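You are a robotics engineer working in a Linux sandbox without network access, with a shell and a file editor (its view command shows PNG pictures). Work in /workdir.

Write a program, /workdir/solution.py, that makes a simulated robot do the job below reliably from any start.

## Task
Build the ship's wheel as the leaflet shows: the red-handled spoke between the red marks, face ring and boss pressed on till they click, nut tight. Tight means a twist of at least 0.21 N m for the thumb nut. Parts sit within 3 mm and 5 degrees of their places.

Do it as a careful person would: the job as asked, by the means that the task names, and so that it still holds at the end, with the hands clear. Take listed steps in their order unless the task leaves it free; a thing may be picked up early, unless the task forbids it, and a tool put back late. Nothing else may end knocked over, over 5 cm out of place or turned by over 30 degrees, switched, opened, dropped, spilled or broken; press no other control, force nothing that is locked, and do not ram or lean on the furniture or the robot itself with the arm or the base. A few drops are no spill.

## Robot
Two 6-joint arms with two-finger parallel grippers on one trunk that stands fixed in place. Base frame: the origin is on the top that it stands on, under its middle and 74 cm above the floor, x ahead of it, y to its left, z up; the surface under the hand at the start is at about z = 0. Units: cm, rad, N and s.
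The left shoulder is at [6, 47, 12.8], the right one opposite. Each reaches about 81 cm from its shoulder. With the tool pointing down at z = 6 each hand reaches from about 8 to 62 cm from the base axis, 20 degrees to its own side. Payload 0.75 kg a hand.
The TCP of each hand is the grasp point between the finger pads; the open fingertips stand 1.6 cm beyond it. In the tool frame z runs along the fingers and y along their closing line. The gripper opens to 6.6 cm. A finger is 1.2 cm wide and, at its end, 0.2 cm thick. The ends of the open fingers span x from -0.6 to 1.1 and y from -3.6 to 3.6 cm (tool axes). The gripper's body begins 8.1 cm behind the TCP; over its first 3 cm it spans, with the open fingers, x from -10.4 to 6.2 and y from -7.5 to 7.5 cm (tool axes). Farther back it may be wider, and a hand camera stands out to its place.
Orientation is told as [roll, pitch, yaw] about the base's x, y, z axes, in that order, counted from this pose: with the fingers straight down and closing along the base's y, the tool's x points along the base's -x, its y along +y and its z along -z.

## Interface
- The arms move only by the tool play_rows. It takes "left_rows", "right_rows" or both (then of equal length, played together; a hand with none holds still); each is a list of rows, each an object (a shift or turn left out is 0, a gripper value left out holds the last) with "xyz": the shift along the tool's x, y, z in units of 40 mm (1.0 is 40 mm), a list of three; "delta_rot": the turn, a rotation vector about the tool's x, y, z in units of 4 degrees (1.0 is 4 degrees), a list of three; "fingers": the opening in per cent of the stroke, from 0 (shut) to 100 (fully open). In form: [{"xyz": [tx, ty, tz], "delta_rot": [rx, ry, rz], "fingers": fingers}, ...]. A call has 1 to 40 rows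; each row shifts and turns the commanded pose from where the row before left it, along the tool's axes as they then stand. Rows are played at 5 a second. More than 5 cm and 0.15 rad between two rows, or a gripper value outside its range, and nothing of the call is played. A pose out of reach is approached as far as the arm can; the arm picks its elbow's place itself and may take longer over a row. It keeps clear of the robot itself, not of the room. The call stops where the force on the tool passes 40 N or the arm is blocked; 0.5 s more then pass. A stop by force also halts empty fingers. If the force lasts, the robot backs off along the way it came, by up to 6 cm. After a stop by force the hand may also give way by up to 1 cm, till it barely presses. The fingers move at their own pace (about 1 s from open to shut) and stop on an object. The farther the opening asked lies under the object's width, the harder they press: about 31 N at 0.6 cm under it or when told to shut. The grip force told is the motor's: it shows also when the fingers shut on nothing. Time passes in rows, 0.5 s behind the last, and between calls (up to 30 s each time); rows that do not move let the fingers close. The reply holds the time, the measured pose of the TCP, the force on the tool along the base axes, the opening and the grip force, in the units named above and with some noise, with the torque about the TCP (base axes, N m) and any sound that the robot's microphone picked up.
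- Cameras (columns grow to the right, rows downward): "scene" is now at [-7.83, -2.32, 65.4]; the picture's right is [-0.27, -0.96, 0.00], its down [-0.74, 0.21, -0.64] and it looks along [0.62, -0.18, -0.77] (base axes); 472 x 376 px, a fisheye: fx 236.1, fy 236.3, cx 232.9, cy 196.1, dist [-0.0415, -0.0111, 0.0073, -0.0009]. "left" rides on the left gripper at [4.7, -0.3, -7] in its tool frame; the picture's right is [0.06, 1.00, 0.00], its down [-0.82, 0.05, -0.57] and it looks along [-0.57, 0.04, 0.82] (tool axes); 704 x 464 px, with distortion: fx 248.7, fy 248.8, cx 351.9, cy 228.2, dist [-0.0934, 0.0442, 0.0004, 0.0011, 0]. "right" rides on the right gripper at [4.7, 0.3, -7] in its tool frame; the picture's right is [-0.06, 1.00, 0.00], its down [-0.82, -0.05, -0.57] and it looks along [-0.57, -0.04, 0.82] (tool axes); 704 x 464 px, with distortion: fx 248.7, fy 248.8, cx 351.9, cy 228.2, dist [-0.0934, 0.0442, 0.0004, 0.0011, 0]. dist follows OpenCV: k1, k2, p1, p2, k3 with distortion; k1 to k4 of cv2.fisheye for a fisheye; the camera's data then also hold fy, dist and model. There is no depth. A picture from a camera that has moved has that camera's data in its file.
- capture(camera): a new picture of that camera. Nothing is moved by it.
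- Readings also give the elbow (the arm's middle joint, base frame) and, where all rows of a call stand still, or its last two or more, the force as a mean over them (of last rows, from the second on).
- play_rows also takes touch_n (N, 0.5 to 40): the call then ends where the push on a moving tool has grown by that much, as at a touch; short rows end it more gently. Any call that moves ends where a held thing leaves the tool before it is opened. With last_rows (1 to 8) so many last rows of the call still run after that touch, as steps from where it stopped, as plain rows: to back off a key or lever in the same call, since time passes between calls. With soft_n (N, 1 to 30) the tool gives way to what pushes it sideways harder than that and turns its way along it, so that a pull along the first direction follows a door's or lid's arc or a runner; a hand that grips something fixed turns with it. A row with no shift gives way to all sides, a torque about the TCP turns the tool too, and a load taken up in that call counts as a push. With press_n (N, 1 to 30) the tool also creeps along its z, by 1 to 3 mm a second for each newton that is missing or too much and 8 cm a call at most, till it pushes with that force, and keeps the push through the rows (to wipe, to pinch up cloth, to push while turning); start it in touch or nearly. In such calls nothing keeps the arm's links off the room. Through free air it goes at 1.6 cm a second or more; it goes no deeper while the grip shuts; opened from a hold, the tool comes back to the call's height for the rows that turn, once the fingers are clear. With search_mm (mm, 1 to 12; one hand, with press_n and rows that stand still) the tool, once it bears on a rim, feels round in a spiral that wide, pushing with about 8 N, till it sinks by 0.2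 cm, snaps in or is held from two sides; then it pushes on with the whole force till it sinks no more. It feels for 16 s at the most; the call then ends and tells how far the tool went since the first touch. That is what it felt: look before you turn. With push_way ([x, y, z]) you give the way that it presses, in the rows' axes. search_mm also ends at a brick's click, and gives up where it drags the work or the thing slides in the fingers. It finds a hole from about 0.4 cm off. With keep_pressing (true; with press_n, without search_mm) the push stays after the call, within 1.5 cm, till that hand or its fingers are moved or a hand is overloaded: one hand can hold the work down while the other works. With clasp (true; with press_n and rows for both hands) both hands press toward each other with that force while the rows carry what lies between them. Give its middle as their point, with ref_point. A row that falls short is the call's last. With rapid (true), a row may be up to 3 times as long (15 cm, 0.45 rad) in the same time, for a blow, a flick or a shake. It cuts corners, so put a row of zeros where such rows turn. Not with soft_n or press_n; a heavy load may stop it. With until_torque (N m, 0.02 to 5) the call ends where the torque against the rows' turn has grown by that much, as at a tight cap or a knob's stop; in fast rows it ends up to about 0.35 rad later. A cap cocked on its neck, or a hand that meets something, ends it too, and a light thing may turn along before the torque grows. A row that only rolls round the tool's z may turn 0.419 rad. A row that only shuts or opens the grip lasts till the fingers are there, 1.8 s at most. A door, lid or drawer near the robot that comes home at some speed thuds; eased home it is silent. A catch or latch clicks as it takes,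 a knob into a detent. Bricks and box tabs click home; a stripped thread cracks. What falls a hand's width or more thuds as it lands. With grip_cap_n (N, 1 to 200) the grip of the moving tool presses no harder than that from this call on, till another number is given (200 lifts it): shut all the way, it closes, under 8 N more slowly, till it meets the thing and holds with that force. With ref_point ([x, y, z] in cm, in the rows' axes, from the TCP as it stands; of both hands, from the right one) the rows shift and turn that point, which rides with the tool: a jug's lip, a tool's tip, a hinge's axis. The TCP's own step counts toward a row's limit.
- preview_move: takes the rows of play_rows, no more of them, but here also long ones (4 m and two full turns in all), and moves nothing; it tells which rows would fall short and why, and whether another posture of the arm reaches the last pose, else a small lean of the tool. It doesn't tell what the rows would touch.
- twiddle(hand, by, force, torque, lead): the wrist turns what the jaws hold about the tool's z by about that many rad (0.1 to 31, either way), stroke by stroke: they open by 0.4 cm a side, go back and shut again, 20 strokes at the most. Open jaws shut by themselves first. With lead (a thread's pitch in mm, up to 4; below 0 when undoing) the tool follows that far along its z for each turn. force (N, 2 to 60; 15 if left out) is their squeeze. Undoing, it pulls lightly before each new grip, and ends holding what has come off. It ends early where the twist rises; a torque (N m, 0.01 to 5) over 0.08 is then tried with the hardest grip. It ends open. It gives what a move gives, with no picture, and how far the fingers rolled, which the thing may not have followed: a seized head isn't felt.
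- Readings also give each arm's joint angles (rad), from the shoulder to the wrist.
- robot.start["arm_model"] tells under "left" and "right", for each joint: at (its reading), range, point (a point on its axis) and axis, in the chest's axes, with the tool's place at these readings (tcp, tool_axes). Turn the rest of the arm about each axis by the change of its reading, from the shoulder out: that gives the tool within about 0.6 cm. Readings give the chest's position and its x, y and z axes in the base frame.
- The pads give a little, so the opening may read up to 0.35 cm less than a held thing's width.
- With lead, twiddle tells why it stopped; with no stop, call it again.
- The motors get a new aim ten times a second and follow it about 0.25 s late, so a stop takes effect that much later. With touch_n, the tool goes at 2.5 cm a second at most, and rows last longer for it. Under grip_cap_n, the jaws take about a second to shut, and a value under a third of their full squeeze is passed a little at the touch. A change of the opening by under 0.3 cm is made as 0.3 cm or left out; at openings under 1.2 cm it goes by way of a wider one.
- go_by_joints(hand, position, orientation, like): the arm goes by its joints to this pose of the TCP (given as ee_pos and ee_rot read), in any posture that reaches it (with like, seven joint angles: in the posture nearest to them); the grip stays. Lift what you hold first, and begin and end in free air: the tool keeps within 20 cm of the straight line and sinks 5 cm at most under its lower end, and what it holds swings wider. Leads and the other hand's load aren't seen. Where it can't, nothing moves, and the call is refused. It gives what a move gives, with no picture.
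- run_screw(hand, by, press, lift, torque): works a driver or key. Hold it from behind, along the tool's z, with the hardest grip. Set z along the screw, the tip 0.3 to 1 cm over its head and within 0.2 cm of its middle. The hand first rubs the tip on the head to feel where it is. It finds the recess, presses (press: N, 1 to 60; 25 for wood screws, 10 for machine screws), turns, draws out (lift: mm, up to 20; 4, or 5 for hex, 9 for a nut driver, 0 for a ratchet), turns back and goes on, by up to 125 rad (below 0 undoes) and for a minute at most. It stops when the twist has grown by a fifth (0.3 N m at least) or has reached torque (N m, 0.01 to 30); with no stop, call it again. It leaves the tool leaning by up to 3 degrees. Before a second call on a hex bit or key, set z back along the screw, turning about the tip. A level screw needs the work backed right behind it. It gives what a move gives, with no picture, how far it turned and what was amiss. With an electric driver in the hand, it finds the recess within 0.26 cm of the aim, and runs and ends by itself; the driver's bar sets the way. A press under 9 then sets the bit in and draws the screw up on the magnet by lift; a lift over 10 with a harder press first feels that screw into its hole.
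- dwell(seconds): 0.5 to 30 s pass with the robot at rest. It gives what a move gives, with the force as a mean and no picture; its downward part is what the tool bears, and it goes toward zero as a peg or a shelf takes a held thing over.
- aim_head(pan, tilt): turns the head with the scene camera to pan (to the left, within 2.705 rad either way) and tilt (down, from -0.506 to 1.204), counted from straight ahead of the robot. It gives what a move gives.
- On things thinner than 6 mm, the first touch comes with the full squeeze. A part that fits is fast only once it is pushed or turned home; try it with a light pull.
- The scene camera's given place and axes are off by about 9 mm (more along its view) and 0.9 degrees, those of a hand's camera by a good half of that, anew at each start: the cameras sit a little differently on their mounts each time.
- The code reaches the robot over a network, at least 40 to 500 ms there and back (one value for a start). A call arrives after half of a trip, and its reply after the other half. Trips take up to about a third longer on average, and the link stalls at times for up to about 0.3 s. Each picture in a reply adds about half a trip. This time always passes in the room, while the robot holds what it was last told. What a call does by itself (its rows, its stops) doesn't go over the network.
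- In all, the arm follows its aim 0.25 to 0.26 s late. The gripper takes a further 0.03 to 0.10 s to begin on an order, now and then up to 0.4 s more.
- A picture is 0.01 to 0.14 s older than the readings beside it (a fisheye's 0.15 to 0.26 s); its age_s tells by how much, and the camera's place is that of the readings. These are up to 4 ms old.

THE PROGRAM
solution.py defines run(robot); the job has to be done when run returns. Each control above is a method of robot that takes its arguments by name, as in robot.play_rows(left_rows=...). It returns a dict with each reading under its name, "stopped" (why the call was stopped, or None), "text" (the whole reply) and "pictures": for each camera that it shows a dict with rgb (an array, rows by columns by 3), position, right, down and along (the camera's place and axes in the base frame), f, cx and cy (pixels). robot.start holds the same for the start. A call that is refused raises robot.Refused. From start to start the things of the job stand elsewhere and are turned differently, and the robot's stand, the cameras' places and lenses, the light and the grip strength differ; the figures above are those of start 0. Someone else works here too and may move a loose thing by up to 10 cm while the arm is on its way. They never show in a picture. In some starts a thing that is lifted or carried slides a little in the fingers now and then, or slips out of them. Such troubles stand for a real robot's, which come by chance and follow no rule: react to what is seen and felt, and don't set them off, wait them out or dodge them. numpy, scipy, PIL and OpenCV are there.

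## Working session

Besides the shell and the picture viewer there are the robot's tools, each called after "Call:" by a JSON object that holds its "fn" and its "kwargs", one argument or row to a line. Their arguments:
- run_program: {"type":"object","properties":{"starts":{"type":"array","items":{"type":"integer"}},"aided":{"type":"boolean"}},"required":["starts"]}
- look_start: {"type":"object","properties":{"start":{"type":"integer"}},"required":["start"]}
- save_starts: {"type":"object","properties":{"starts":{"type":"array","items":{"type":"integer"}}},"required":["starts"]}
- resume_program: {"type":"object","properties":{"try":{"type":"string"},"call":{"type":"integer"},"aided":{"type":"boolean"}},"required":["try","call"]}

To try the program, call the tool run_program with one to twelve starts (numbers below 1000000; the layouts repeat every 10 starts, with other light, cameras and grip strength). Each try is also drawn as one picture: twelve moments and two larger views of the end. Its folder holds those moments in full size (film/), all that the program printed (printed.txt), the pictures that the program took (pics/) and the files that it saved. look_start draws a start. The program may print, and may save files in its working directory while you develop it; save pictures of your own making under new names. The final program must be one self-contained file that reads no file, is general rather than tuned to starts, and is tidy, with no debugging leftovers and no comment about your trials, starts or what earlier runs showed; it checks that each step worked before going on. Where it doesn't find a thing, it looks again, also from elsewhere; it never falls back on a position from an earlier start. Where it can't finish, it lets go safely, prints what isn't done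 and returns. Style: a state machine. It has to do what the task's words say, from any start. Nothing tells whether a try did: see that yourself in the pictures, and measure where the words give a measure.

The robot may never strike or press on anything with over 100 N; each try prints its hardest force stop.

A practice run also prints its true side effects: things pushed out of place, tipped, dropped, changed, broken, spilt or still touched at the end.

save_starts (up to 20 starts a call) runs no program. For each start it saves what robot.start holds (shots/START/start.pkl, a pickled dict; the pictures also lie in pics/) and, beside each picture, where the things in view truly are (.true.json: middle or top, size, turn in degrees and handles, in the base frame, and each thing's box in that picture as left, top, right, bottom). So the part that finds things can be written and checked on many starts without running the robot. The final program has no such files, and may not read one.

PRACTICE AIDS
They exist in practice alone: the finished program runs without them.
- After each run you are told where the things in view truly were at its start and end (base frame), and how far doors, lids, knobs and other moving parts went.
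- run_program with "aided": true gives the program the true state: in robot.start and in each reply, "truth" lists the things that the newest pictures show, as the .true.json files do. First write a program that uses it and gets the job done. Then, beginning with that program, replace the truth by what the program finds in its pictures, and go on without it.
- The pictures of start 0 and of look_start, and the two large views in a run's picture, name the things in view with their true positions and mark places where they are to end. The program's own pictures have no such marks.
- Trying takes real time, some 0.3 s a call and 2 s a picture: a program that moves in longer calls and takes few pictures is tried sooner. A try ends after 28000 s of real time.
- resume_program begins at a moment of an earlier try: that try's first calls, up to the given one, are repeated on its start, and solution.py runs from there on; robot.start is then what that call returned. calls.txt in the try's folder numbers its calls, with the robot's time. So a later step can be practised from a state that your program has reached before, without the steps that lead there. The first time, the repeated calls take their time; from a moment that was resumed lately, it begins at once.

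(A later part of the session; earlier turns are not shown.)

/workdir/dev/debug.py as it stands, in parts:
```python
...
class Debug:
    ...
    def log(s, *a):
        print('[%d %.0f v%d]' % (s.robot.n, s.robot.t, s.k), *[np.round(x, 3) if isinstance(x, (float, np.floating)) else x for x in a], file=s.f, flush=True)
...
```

Call:
{"fn": "run_program", "kwargs": {
  "starts": [20,21,28,29,33,34],
  "aided": true
}}

```text
start 20: the program ran to its end; ended at 424 s after 237 calls; force stops 0; side effects: none; picture: runs/015_start20/film.png
truly, at the start (base frame, cm): wheel back middle [21.1, -0.9, 3.1], turned 152.0 degrees; red handled spoke middle [30.1, 30.9, 2.3], turned -87.0 degrees; spoke middle [30.3, 27.1, 2.3], turned -87.0 degrees; spoke middle [30.5, 23.3, 2.3], turned -87.0 degrees; spoke middle [29.2, 49.8, 2.3], turned -87.0 degrees; spoke middle [29.4, 46.0, 2.3], turned -87.0 degrees; spoke middle [29.5, 42.3, 2.3], turned -87.0 degrees; spoke middle [29.7, 38.5, 2.3], turned -87.0 degrees; spoke middle [29.9, 34.7, 2.3], turned -87.0 degrees; hub plate middle [28.6, -31.7, 1.4], turned -88.0 degrees; face ring middle [27.1, -30.9, 2.2], turned 16.0 degrees; thumb nut middle [33.8, -47.0, 1.4], turned -88.0 degrees; red boss middle [24.9, -49.0, 1.8], turned 179.0 degrees; leaflet middle [55.0, -2.3, 13.3], turned -91.0 degrees; wheel parts board middle [28.8, -35.7, 0.8], turned -88.0 degrees; wheel parts board middle [29.3, 36.6, 1.3], turned -87.0 degrees
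truly, at the end (base frame, cm): wheel back middle [21.1, -0.9, 3.1], turned 152.0 degrees; red handled spoke middle [17.4, -7.8, 2.6], turned 152.0 degrees; spoke middle [30.3, 26.7, 2.3], turned -87.0 degrees; spoke middle [30.5, 23.0, 2.3], turned -87.0 degrees; spoke middle [29.2, 49.5, 2.3], turned -87.0 degrees; spoke middle [29.4, 45.7, 2.3], turned -87.0 degrees; spoke middle [29.8, 41.9, 2.3], turned -87.0 degrees; spoke middle [29.8, 38.1, 2.3], turned -87.0 degrees; spoke middle [30.0, 34.3, 2.3], turned -87.0 degrees; hub plate middle [28.6, -31.7, 1.4], turned -88.0 degrees; face ring middle [27.1, -30.9, 2.2], turned 16.0 degrees; thumb nut middle [33.8, -47.0, 1.4], turned -88.0 degrees; red boss middle [24.9, -49.0, 1.8], turned 179.0 degrees; wheel parts board middle [29.3, 36.3, 1.3], turned -87.0 degrees; wheel parts board middle [28.8, -35.7, 0.8], turned -88.0 degrees; leaflet middle [55.0, -2.3, 13.3], turned -91.0 degrees
Setback with the red-handled spoke: it has caught on something.
Setback with the spoke: it has caught on something.
Setback with the spoke: it has caught on something.
Setback with the spoke: it can't be made out in the fingers.
Setback with the spoke: a move was stopped: stopped in row 4 (left hand): the arm was blocked (upper arm on something outside); the commanded pose is now the measured one.
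Setback with the spoke: a move was stopped: stopped in row 3 (left hand): the arm was blocked (upper arm on something outside); the commanded pose is now the measured one.
Setback with the spoke: a move was stopped: stopped in row 3 (left hand): the arm was blocked (upper arm on something outside); the commanded pose is now the measured one.
Setback with the spoke: a move was stopped: stopped in row 3 (left hand): the arm was blocked (upper arm on something outside); the commanded pose is now the measured one.
Setback with the spoke: a move was stopped: stopped in row 3 (left hand): the arm was blocked (upper arm on something outside); the commanded pose is now the measured one.
Setback with the spoke: a move was stopped: stopped in row 3 (left hand): the arm was blocked (upper arm on something outside); the commanded pose is now the measured one.
Setback with the spoke: a move was stopped: stopped in row 3 (left hand): the arm was blocked (upper arm on something outside); the commanded pose is now the measured one.
Setback with the spoke: a move was stopped: stopped in row 3 (left hand): the arm was blocked (upper arm on something outside); the commanded pose is now the measured one.
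Setback with the spoke: a move was stopped: stopped in row 3 (left hand): the arm was blocked (upper arm on something outside); the commanded pose is now the measured one.
Not done: spoke, spoke, spoke, spoke, spoke, spoke, spoke, face ring, hub plate, thumb nut, boss.

start 21: the program ran to its end; ended at 1224 s after 659 calls; force stops 0; side effects: none; picture: runs/015_start21/film.png
truly, at the start (base frame, cm): wheel back middle [24.8, 1.0, 3.1], turned 76.0 degrees; red handled spoke middle [37.0, 30.9, 2.3], turned -91.0 degrees; spoke middle [37.0, 27.1, 2.3], turned -91.0 degrees; spoke middle [36.9, 23.3, 2.3], turned -91.0 degrees; spoke middle [37.4, 49.9, 2.3], turned -91.0 degrees; spoke middle [37.3, 46.1, 2.3], turned -91.0 degrees; spoke middle [37.3, 42.3, 2.3], turned -91.0 degrees; spoke middle [37.2, 38.5, 2.3], turned -91.0 degrees; spoke middle [37.1, 34.7, 2.3], turned -91.0 degrees; hub plate middle [31.7, -29.7, 1.4], turned -92.0 degrees; face ring middle [31.7, -29.7, 2.2], turned -92.0 degrees; thumb nut middle [35.6, -46.4, 1.4], turned 76.0 degrees; red boss middle [28.2, -45.6, 1.8], turned -32.0 degrees; wheel parts board middle [31.6, -33.7, 0.8], turned -92.0 degrees; leaflet middle [58.9, -8.4, 13.3], turned -86.0 degrees; wheel parts board middle [36.6, 36.7, 1.3], turned -91.0 degrees
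truly, at the end (base frame, cm): wheel back middle [24.8, 0.9, 3.1], turned 76.0 degrees; red handled spoke middle [17.2, 2.8, 2.6], turned 76.0 degrees; spoke middle [32.5, -1.0, 2.6], turned -104.0 degrees; spoke middle [26.7, 8.6, 2.6], turned -14.0 degrees; spoke middle [20.7, 7.5, 2.6], turned 31.0 degrees; spoke middle [31.4, 4.9, 2.6], turned -59.0 degrees; spoke middle [18.1, -3.2, 2.6], turned 122.0 degrees; spoke middle [23.0, -6.7, 2.6], turned 166.0 degrees; spoke middle [28.9, -5.8, 2.6], turned -148.0 degrees; hub plate middle [24.8, 1.0, 3.9], turned -74.0 degrees; face ring middle [24.8, 0.9, 4.0], turned -103.0 degrees; thumb nut middle [24.8, 0.9, 4.8], turned 78.0 degrees; red boss middle [24.8, 0.9, 6.3], turned -15.0 degrees; wheel parts board middle [31.6, -33.7, 0.8], turned -92.0 degrees; wheel parts board middle [36.6, 36.5, 1.3], turned -91.0 degrees; leaflet middle [58.9, -8.4, 13.3], turned -86.0 degrees
Setback with the spoke: it has caught on something.
Setback with the spoke: it has caught on something.
Setback with the spoke: the left hand can't reach [21.  5.  5.].
Setback with the spoke: the left hand can't reach [21.  5.  6.].
Setback with the thumb nut: it has caught on something.
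Setback with the thumb nut: it has caught on something.
The wheel is built.

start 28: the program ran to its end; ended at 1474 s after 733 calls; force stops 1, the hardest at 44 N; side effects: none; picture: runs/015_start28/film.png
truly, at the start (base frame, cm): wheel back middle [32.4, 2.8, 3.1], turned -35.0 degrees; red handled spoke middle [30.0, 30.1, 2.3], turned -100.0 degrees; spoke middle [29.4, 26.3, 2.3], turned -100.0 degrees; spoke middle [28.7, 22.6, 2.3], turned -100.0 degrees; spoke middle [33.3, 48.8, 2.3], turned -100.0 degrees; spoke middle [32.7, 45.0, 2.3], turned -100.0 degrees; spoke middle [32.0, 41.3, 2.3], turned -100.0 degrees; spoke middle [31.3, 37.5, 2.3], turned -100.0 degrees; spoke middle [30.7, 33.8, 2.3], turned -100.0 degrees; hub plate middle [30.9, -33.2, 1.4], turned -88.0 degrees; face ring middle [30.1, -28.7, 2.2], turned 74.0 degrees; thumb nut middle [35.9, -48.6, 1.4], turned -88.0 degrees; red boss middle [26.3, -47.2, 1.8], turned -174.0 degrees; leaflet middle [59.4, 2.6, 13.3], turned -94.0 degrees; wheel parts board middle [30.5, 35.9, 1.3], turned -100.0 degrees; wheel parts board middle [31.0, -37.2, 0.8], turned -88.0 degrees
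truly, at the end (base frame, cm): wheel back middle [32.1, 3.1, 3.1], turned -36.0 degrees; red handled spoke middle [36.8, 9.5, 2.6], turned -36.0 degrees; spoke middle [39.8, 4.3, 2.6], turned -81.0 degrees; spoke middle [38.4, -1.6, 2.6], turned -126.0 degrees; spoke middle [30.9, 10.8, 2.6], turned 9.0 degrees; spoke middle [25.9, 7.7, 2.6], turned 54.0 degrees; spoke middle [24.5, 1.9, 2.6], turned 99.0 degrees; spoke middle [27.5, -3.1, 2.6], turned 144.0 degrees; spoke middle [33.3, -4.7, 2.6], turned -171.0 degrees; hub plate middle [32.1, 3.2, 3.9], turned -95.0 degrees; face ring middle [32.1, 3.1, 4.0], turned 54.0 degrees; thumb nut middle [32.1, 3.1, 4.8], turned -133.0 degrees; red boss middle [32.1, 3.1, 6.3], turned -171.0 degrees; wheel parts board middle [30.5, 35.9, 1.3], turned -100.0 degrees; wheel parts board middle [31.6, -37.1, 0.8], turned -87.0 degrees
truly, parts that move: left small pail handle turns from 0 (shut) to 266 (open) degrees: -0 at the start, -0 to -0 on the way, -0 at the end
Setback with the spoke: it has caught on something.
Setback with the spoke: it has caught on something.
Setback with the thumb nut: it is not where it was.
Setback with the boss: it has caught on something.
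Setback with the boss: it has caught on something.
Setback with the boss: it can't be made out in the fingers.
Setback with the boss: a move was stopped: stopped in row 7 (right hand): the force on the tool passed its limit at 44 N (the readings are from after the stop); the commanded pose is now the measured one.
Setback with the boss: it has caught on something.
The wheel is built.

start 29: the program ran to its end; ended at 1095 s after 572 calls; force stops 0; side effects: none; picture: runs/015_start29/film.png
truly, at the start (base frame, cm): wheel back middle [25.5, 0.2, 3.1], turned 33.0 degrees; red handled spoke middle [29.8, 32.6, 2.3], turned -102.0 degrees; spoke middle [29.0, 28.8, 2.3], turned -102.0 degrees; spoke middle [28.2, 25.1, 2.3], turned -102.0 degrees; spoke middle [33.7, 51.1, 2.3], turned -102.0 degrees; spoke middle [32.9, 47.4, 2.3], turned -102.0 degrees; spoke middle [32.2, 43.7, 2.3], turned -102.0 degrees; spoke middle [31.4, 40.0, 2.3], turned -102.0 degrees; spoke middle [30.6, 36.3, 2.3], turned -102.0 degrees; hub plate middle [29.2, -32.1, 1.4], turned -89.0 degrees; face ring middle [28.7, -33.0, 2.2], turned -3.0 degrees; thumb nut middle [34.0, -47.6, 1.4], turned -89.0 degrees; red boss middle [25.0, -47.7, 1.8], turned -89.0 degrees; wheel parts board middle [29.3, -36.1, 0.8], turned -89.0 degrees; leaflet middle [59.9, 7.2, 13.3], turned -87.0 degrees; wheel parts board middle [30.4, 38.3, 1.3], turned -102.0 degrees
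truly, at the end (base frame, cm): wheel back middle [25.5, 0.2, 3.1], turned 33.0 degrees; red handled spoke middle [21.2, 6.8, 2.6], turned 33.0 degrees; spoke middle [32.0, 4.5, 2.6], turned -56.0 degrees; spoke middle [27.2, 7.7, 2.6], turned -12.0 degrees; spoke middle [29.8, -6.5, 2.6], turned -147.0 degrees; spoke middle [17.7, 1.8, 2.6], turned 78.0 degrees; spoke middle [18.9, -4.2, 2.6], turned 123.0 degrees; spoke middle [23.9, -7.6, 2.6], turned 168.0 degrees; spoke middle [33.2, -1.4, 2.6], turned -102.0 degrees; hub plate middle [25.5, 0.3, 3.9], turned -116.0 degrees; face ring middle [25.5, 0.2, 4.0], turned -57.0 degrees; thumb nut middle [25.5, 0.2, 4.8], turned -113.0 degrees; red boss middle [25.5, 0.2, 6.3], turned -85.0 degrees; wheel parts board middle [29.3, -36.2, 0.8], turned -89.0 degrees; wheel parts board middle [30.4, 38.3, 1.3], turned -102.0 degrees; leaflet middle [59.9, 7.2, 13.3], turned -87.0 degrees
truly, parts that move: left small pail handle turns from 0 (shut) to 266 (open) degrees: -0 at the start, -0 to -0 on the way, -0 at the end
Setback with the spoke: it has caught on something.
Setback with the thumb nut: it has caught on something.
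The wheel is built.

start 33: the program ran to its end; ended at 1331 s after 632 calls; force stops 0; side effects: none; picture: runs/015_start33/film.png
truly, at the start (base frame, cm): wheel back middle [24.2, 0.2, 3.1], turned 138.0 degrees; red handled spoke middle [34.7, 27.6, 2.3], turned -81.0 degrees; spoke middle [35.2, 23.8, 2.3], turned -81.0 degrees; spoke middle [35.8, 20.0, 2.3], turned -81.0 degrees; spoke middle [31.8, 46.3, 2.3], turned -81.0 degrees; spoke middle [32.4, 42.6, 2.3], turned -81.0 degrees; spoke middle [33.0, 38.8, 2.3], turned -81.0 degrees; spoke middle [33.5, 35.1, 2.3], turned -81.0 degrees; spoke middle [34.1, 31.3, 2.3], turned -81.0 degrees; hub plate middle [20.1, -49.1, 1.4], turned 93.0 degrees; face ring middle [30.7, -27.6, 2.2], turned 91.0 degrees; thumb nut middle [35.2, -46.1, 1.4], turned -92.0 degrees; red boss middle [26.2, -45.8, 1.8], turned -92.0 degrees; wheel parts board middle [31.1, -34.5, 0.8], turned -92.0 degrees; leaflet middle [61.2, 8.3, 13.3], turned -91.0 degrees; wheel parts board middle [33.3, 33.2, 1.3], turned -81.0 degrees
truly, at the end (base frame, cm): wheel back middle [24.2, 0.5, 3.1], turned 138.0 degrees; red handled spoke middle [19.0, -5.3, 2.6], turned 139.0 degrees; spoke middle [23.7, 8.3, 2.6], turned 3.0 degrees; spoke middle [16.4, 0.1, 2.6], turned 93.0 degrees; spoke middle [30.0, -4.6, 2.6], turned -132.0 degrees; spoke middle [24.6, -7.3, 2.6], turned -176.0 degrees; spoke middle [32.1, 0.9, 2.6], turned -87.0 degrees; spoke middle [29.5, 6.4, 2.6], turned -42.0 degrees; spoke middle [18.3, 5.7, 2.6], turned 48.0 degrees; hub plate middle [20.1, -49.1, 1.4], turned 93.0 degrees; face ring middle [24.2, 0.5, 4.0], turned 48.0 degrees; thumb nut middle [35.2, -46.1, 1.4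], turned -92.0 degrees; red boss middle [26.2, -45.8, 1.8], turned -92.0 degrees; wheel parts board middle [31.1, -34.5, 0.8], turned -92.0 degrees; wheel parts board middle [33.4, 32.7, 1.3], turned -81.0 degrees; leaflet middle [61.2, 8.3, 13.3], turned -91.0 degrees
truly, parts that move: left small pail handle turns from 0 (shut) to 266 (open) degrees: -0 at the start, -0 to -0 on the way, -0 at the end
Setback with the spoke: it has caught on something.
Setback with the face ring: a move was stopped: stopped in row 11 (right hand): the held thing left the tool; the commanded pose is now the measured one.
Setback with the face ring: it has caught on something.
Setback with the hub plate: a move was stopped: right hand out of reach, approached as far as the arm can.
Setback with the hub plate: a move was stopped: right hand out of reach, approached as far as the arm can.
Setback with the hub plate: a move was stopped: right hand out of reach, approached as far as the arm can.
Setback with the hub plate: a move was stopped: right hand out of reach, approached as far as the arm can.
Setback with the hub plate: a move was stopped: right hand out of reach, approached as far as the arm can.
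Setback with the hub plate: a move was stopped: right hand out of reach, approached as far as the arm can.
Setback with the hub plate: a move was stopped: right hand out of reach, approached as far as the arm can.
Setback with the hub plate: a move was stopped: right hand out of reach, approached as far as the arm can.
Setback with the hub plate: a move was stopped: right hand out of reach, approached as far as the arm can.
Setback with the hub plate: a move was stopped: right hand out of reach, approached as far as the arm can.
Setback with the hub plate: a move was stopped: right hand out of reach, approached as far as the arm can.
Setback with the hub plate: a move was stopped: right hand out of reach, approached as far as the arm can.
Not done: hub plate, thumb nut, boss.

start 34: the program ran to its end; ended at 1164 s after 634 calls; force stops 0; side effects: none; picture: runs/015_start34/film.png
truly, at the start (base frame, cm): wheel back middle [25.2, 8.2, 3.1], turned 86.0 degrees; red handled spoke middle [30.3, 31.1, 2.3], turned -90.0 degrees; spoke middle [30.3, 27.3, 2.3], turned -90.0 degrees; spoke middle [30.3, 23.5, 2.3], turned -90.0 degrees; spoke middle [30.4, 50.1, 2.3], turned -90.0 degrees; spoke middle [30.4, 46.3, 2.3], turned -90.0 degrees; spoke middle [30.4, 42.5, 2.3], turned -90.0 degrees; spoke middle [30.3, 38.7, 2.3], turned -90.0 degrees; spoke middle [30.3, 34.9, 2.3], turned -90.0 degrees; hub plate middle [32.1, -21.4, 1.4], turned -82.0 degrees; face ring middle [32.1, -21.4, 2.2], turned -82.0 degrees; thumb nut middle [39.6, -38.9, 1.4], turned 140.0 degrees; red boss middle [32.0, -38.7, 1.8], turned 98.0 degrees; wheel parts board middle [32.7, -25.3, 0.8], turned -82.0 degrees; wheel parts board middle [29.8,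 36.9, 1.3], turned -90.0 degrees; leaflet middle [60.3, 5.8, 13.3], turned -93.0 degrees
truly, at the end (base frame, cm): wheel back middle [25.1, 8.3, 3.1], turned 85.0 degrees; red handled spoke middle [17.3, 9.0, 2.6], turned 85.0 degrees; spoke middle [20.1, 14.2, 2.6], turned 40.0 degrees; spoke middle [25.8, 16.1, 2.6], turned -5.0 degrees; spoke middle [19.1, 3.3, 2.6], turned 130.0 degrees; spoke middle [24.4, 0.5, 2.6], turned 175.0 degrees; spoke middle [32.9, 7.7, 2.6], turned -94.0 degrees; spoke middle [30.2, 2.3, 2.6], turned -140.0 degrees; spoke middle [31.1, 13.3, 2.6], turned -50.0 degrees; hub plate middle [25.2, 8.4, 3.9], turned -89.0 degrees; face ring middle [25.1, 8.3, 4.0], turned -95.0 degrees; thumb nut middle [25.1, 8.3, 4.8], turned 113.0 degrees; red boss middle [25.1, 8.3, 6.3], turned 126.0 degrees; wheel parts board middle [29.8, 36.4, 1.3], turned -90.0 degrees; wheel parts board middle [32.7, -25.3, 0.8], turned -82.0 degrees
Setback with the spoke: it has caught on something.
Setback with the spoke: it has caught on something.
Setback with the hub plate: it isn't seen in its place.
Setback with the thumb nut: it has caught on something.
Setback with the thumb nut: it has caught on something.
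The wheel is built.
```

```bash
cd /workdir; cat > dev/lg.sh <<'E'
#!/bin/bash
# lg.sh RUN FROM TO : log lines between two views
awk -v a=$2 -v b=$3 '{match($0,/v[0-9]+\]/); v=substr($0,RSTART+1,RLENGTH-2)+0; if(RSTART&&v>=a&&v<=b) print}' /workdir/runs/${1/_/_start}/log.txt | grep -v -E "${4:-wheel 0|slid\?}" | cut -c1-190
E
chmod +x dev/lg.sh; dev/lg.sh 015_20 15 60 | head -120
```

```text
[41 113 v15] found [(0.86, [27.2, 30.4, 1.5])]
[41 113 v15] == plan_grasp red-handled spoke 12 left
[41 113 v15] grasp left 0.106 [ 0. -0. -1.] 0.0
[41 113 v15] == approach red-handled spoke 12 left
[44 120 v16] lying 0.789 237 [27.508 30.665  2.307] [ 3.1  2.9  7.7 -0.   1.2  0.2]
[46 124 v17] lying 0.781 237 [27.457 30.672  2.326] [-0.5  0.1  0.2  0.   1.4 -0. ]
[46 124 v17] == grip red-handled spoke 12 left
[51 134 v17] gripped 1.26 [-0.4  0.  -0.1 -0.  -0.  -0.2]
[52 136 v17] == carry red-handled spoke 12 left
[54 144 v17] == line_up red-handled spoke 12 left
[55 144 v18] held 0.701 187 [-0.8 -0.3  0.3 -0.  -0.7  0.1]
[55 144 v18]   off [ 2.9 -2.  37.9 -0.1 -0.6  0.4] T[-4.0, -7.1, 6.6] 152/90
[57 147 v19] held 0.801 186 [-1.  -0.2  0.7 -0.  -0.4 -0.1]
[57 147 v19]   off [ 2.5 -0.8 15.1 -0.1  0.3 -0.2] T[-3.9, -7.1, 4.3] 151/91
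[59 150 v20] held 0.786 182 [-1.  -0.3  1.1 -0.   0.3  0.4]
[59 150 v20]   off [ 1.2 -0.8 16.2 -0.1  0.8  0.5] T[-3.8, -7.0, 4.3] 152/91
[61 154 v21] held 0.842 183 [-0.9 -0.2  1.4 -0.   0.1  0.2]
[61 154 v21]   off [ 0.   0.1 11.  -0.2  0.  -0.2] T[-3.7, -6.9, 3.8] 151/90
[63 157 v22] held 0.813 182 [-1.1 -0.2  1.7 -0.   2.7  0.1]
[63 157 v22]   off [-0.8 -1.7 10.5 -0.3  3.   0.1] T[-3.8, -6.8, 3.6] 151/93
[65 161 v23] held 0.817 175 [-1.  -0.1  1.8 -0.   4.8  0.3]
[65 161 v23]   off [-0.4 -0.6 10.9 -0.3  2.6  0.2] T[-3.7, -6.8, 3.7] 151/92
[67 164 v24] held 0.823 175 [-1.1 -0.1  2.1 -0.   5.5  0.2]
[67 164 v24]   off [-0.4 -1.6 10.8 -0.5  1.1 -0.2] T[-3.8, -6.8, 3.7] 151/90
[69 168 v25] held 0.794 175 [-1.3 -0.1  2.3 -0.   5.8  0.2]
[69 168 v25]   off [-0.2  0.6 15.9 -0.   0.1 -0.2] T[-3.7, -6.9, 4.3] 152/89
[69 168 v25] == lower red-handled spoke 12 left
[71 171 v26] held 0.834 175 [-1.8 -0.1  2.4 -0.   5.2  0.2]
[71 171 v26]   off [-0.5 -0.4  6.5  0.5 -0.8 -0.1] T[-3.7, -6.9, 3.3] 152/89
[73 174 v27] held 0.782 174 [-1.3 -0.1  2.2 -0.   5.4  0.1]
[73 174 v27]   off [-0.4 -0.7  5.3  0.5 -0.6 -0.1] T[-3.8, -6.8, 3.2] 152/89
[73 174 v27] !! TROUBLE it has caught on something
[74 174 v27]    truth [([21.1, -0.9, 3.1], 152.0, 0), ([17.4, -7.7, 3.2], 152.0, 89)]
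[74 174 v27] == recover red-handled spoke 12 left
[75 176 v27] == carry red-handled spoke 12 left
[77 182 v27] == line_up red-handled spoke 12 left
[78 182 v28] held 0.77 174 [-1.2 -0.2  2.3 -0.   5.7  0.2]
[78 182 v28]   off [ 1.8  2.3 56.1  1.3 -1.1 -0. ] T[-3.6, -7.2, 8.3] 152/88
[80 185 v29] held 0.724 174 [-1.3 -0.1  2.5 -0.   5.9  0.1]
[80 185 v29]   off [ 1.5  1.3 28.6  0.8 -0.7  0. ] T[-3.7, -7.1, 5.5] 152/88
[82 188 v30] held 0.718 174 [-1.3 -0.1  2.6 -0.   6.   0.1]
[82 188 v30]   off [ 0.6  1.4 25.7  0.6 -0.6 -0. ] T[-3.6, -7.1, 5.2] 152/88
[84 192 v31] held 0.73 174 [-1.4 -0.1  2.7 -0.   6.1  0.1]
[84 192 v31]   off [-0.1 -0.2 21.2  0.5 -0.3 -0. ] T[-3.7, -6.9, 4.8] 152/89
[86 194 v32] held 0.77 174 [-1.4 -0.1  2.9 -0.   6.2  0.1]
[86 194 v32]   off [ 1.5  1.1 19.8  0.  -0.1 -0.1] T[-3.7, -7.1, 4.7] 152/89
[88 198 v33] held 0.834 169 [-1.4 -0.1  3.  -0.   7.6  0.2]
[88 198 v33]   off [ 0.5  0.7 16.1  0.2  1.4  0.4] T[-3.7, -7.0, 4.2] 152/90
[88 198 v33] == lower red-handled spoke 12 left
[90 201 v34] held 0.648 165 [-1.6 -0.1  2.7 -0.   8.7 -0. ]
[90 201 v34]   off [-0.7 -0.8 -0.1  0.1  0.9 -0.3] T[-3.7, -6.8, 2.6] 152/90
[90 201 v34] == release red-handled spoke 12 left
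[93 207 v34] == check red-handled spoke 12 left
[94 207 v35] in place? red-handled spoke 0.753 231 [ 0.1 -0.6 -0.2  0.   1.1 -0.3] T[-3.7, -6.9, 2.6] 152/90
[94 207 v35] == fasten red-handled spoke 12 left
[94 207 v35] == find_part spoke 11 left
[98 217 v36] found [(0.91, [26.4, 49.6, 1.7]), (0.8, [27.1, 34.1, 1.7]), (0.95, [26.7, 41.9, 1.6]), (0.93, [26.9, 38.0, 1.7])]
[98 217 v36] == plan_grasp spoke 11 left
[98 217 v36] grasp left 0.108 [ 0.  0. -1.] 0.0
[98 217 v36] == approach spoke 11 left
[101 226 v37] lying 0.831 236 [26.772 41.772  2.51 ] [ 0.3 -0.9  8.6  0.   1.6  0. ]
[101 226 v37] == grip spoke 11 left
[105 234 v37] gripped 1.26 [ 5.7  0.   2.3 -0.1 -0.2  0. ]
[106 236 v37] == carry spoke 11 left
[108 245 v37] == line_up spoke 11 left
[109 245 v38] held 0.678 180 [ 6.3 -0.1  2.3 -0.1 -0.6 -0.1]
[109 245 v38]   off [ 1.9 -1.8 38.1  0.1 -0.2 -0.1] T[2.2, -7.8, 6.5] -163/90
[111 248 v39] held 0.667 180 [ 6.3 -0.1  2.3 -0.1 -0.4 -0.1]
[111 248 v39]   off [ 2.1 -0.  20.7 -0.1 -0.1 -0.1] T[2.3, -7.7, 4.8] -163/90
[113 251 v40] held 0.839 161 [ 6.  -0.1  3.1 -0.1  6.6 -0.2]
[113 251 v40]   off [-2.  -0.2 11.4 -0.1  7.5 -0. ] T[2.2, -7.4, 3.5] -165/96
[115 254 v41] held 0.824 153 [ 6.1 -0.2  2.1 -0.1 14.8 -0.1]
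[115 254 v41]   off [-0.7 -0.4 11.6 -0.   8.5  0. ] T[2.2, -7.5, 3.4] -165/97
[117 257 v42] held 0.814 145 [ 3.9 -0.1  2.1 -0.1 21.9 -0.1]
[117 257 v42]   off [-3.3  0.2 12.6 -0.1  7.6 -0.3] T[2.2, -7.4, 3.5] -165/97
[119 260 v43] held 0.694 147 [ 4.1 -0.1  2.  -0.1 23.6  0. ]
[119 260 v43]   off [-0.4  0.2 13.7 -0.2  1.9  0.5] T[2.4, -7.7, 3.9] -163/91
[121 264 v44] held 0.741 147 [ 3.3 -0.1  2.6 -0.1 23.7 -0. ]
[121 264 v44]   off [-0.4  0.  16.9 -0.1  0.  -0.2] T[2.3, -7.8, 4.3] -163/89
[121 264 v44] == lower spoke 11 left
[123 267 v45] held 0.59 144 [ 3.9 -0.5  2.2  0.  23.7  0.5]
[123 267 v45]   off [-0.8 -0.3  4.8  0.  -0.5  0.3] T[2.3, -7.7, 3.1] -163/89
[125 270 v46] held 0.535 144 [ 3.7 -0.5  2.2 -0.  23.6  0.3]
[125 270 v46]   off [-3.4 -0.5  3.   0.   0.   0.1] T[2.2, -7.5, 2.9] -163/90
[125 270 v46] !! TROUBLE it has caught on something
[126 270 v46]    truth [([21.1, -0.9, 3.1], 152.0, 0), ([30.3, 26.8, 2.3], -87.0, 90), ([30.5, 23.0, 2.3], -87.0, 90), ([29.2, 49.5, 2.3], -87.0, 90), ([29.4, 45.7, 2.3], -87.0, 90), ([23.3,
[126 270 v46] == recover spoke 11 left
[127 272 v46] == carry spoke 11 left
[129 278 v46] == line_up spoke 11 left
[130 278 v47] held 0.673 147 [ 3.8 -0.1  2.3 -0.1 23.7  0. ]
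[130 278 v47]   off [ 0.9  1.7 50.6  0.4 -1.1  0. ] T[2.6, -7.9, 7.7] -163/89
[132 281 v48] held 0.678 146 [ 3.8 -0.1  2.3 -0.1 23.8 -0. ]
[132 281 v48]   off [-0.6  1.3 20.4 -0.  -0.3  0.1] T[2.4, -7.7, 4.6] -163/89
[134 284 v49] held 0.735 147 [ 3.6 -0.1  2.4 -0.1 23.8 -0. ]
[134 284 v49]   off [-1.2 -0.6 17.1 -0.2 -0.1 -0.1] T[2.2, -7.8, 4.3] -163/89
[136 287 v50] held 0.687 147 [ 3.9 -0.1  2.2 -0.1 23.8 -0. ]
[136 287 v50]   off [-0.5 -1.4 15.5 -0.  -0.1 -0.2] T[2.2, -7.8, 4.1] -163/89
[138 290 v51] held 0.68 147 [ 3.6 -0.1  2.4 -0.1 23.8 -0. ]
[138 290 v51]   off [ 1.2  1.8 18.7  0.1 -0.4  0.1] T[2.6, -7.9, 4.5] -163/89
[140 293 v52] held 0.633 147 [ 3.6 -0.1  2.5 -0.1 23.6 -0.1]
[140 293 v52]   off [ 0.1 -0.4 12.8 -0.   0.2  0. ] T[2.3, -7.9, 3.8] -163/90
[140 293 v52] == lower spoke 11 left
[142 297 v53] held 0.524 143 [ 5.  -0.   2.2 -0.1 20.2  0. ]
[142 297 v53]   off [ 2.6 -0.   5.9 -0.1 -4.   0.1] T[2.4, -7.9, 3.6] -161/81
[144 300 v54] held 0.597 144 [ 5.9 -0.   2.  -0.1 20.1  0. ]
[144 300 v54]   off [ 3.6 -0.   6.2 -0.1 -4.1  0.1] T[2.4, -7.9, 3.6] -161/81
[144 300 v54] !! TROUBLE it has caught on something
[145 300 v54]    truth [([21.1, -0.9, 3.1], 152.0, 0), ([30.3, 26.8, 2.3], -87.0, 90), ([30.5, 23.0, 2.3], -87.0, 90), ([29.2, 49.5, 2.3], -87.0, 90), ([29.4, 45.7, 2.3], -87.0, 90), ([23.5,
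[145 300 v54] == recover spoke 11 left
[146 302 v54] == carry spoke 11 left
[148 307 v54] == line_up spoke 11 left
[149 307 v55] held 0.662 145 [ 5.3 -0.1  2.1 -0.1 19.7  0.1]
[149 307 v55]   off [-0.2  0.9 43.4  0.1 -0.9  0.1] T[2.4, -7.6, 7.1] -162/85
[151 310 v56] held 0.757 152 [ 2.6 -0.1  4.2 -0.1 15.9  0.1]
[151 310 v56]   off [-2.9 -0.4 16.4 -0.2 -3.5  0.1] T[2.3, -7.7, 4.3] -162/86
[153 314 v57] held 0.763 152 [ 3.1 -0.1  3.8 -0.1 15.8  0.1]
[153 314 v57]   off [ 1.3  0.8 17.8  0.1 -0.3  0.1] T[2.5, -8.0, 4.3] -163/89
[155 317 v58] held 0.771 153 [ 3.6 -0.1  3.5 -0.1 16.   0.1]
[155 317 v58]   off [ 1.1  0.8 14.9  0.1  0.1  0.1] T[2.5, -7.9, 4.0] -163/90
[157 320 v59] held 0.797 153 [ 3.2 -0.1  3.5 -0.1 15.6  0.1]
```

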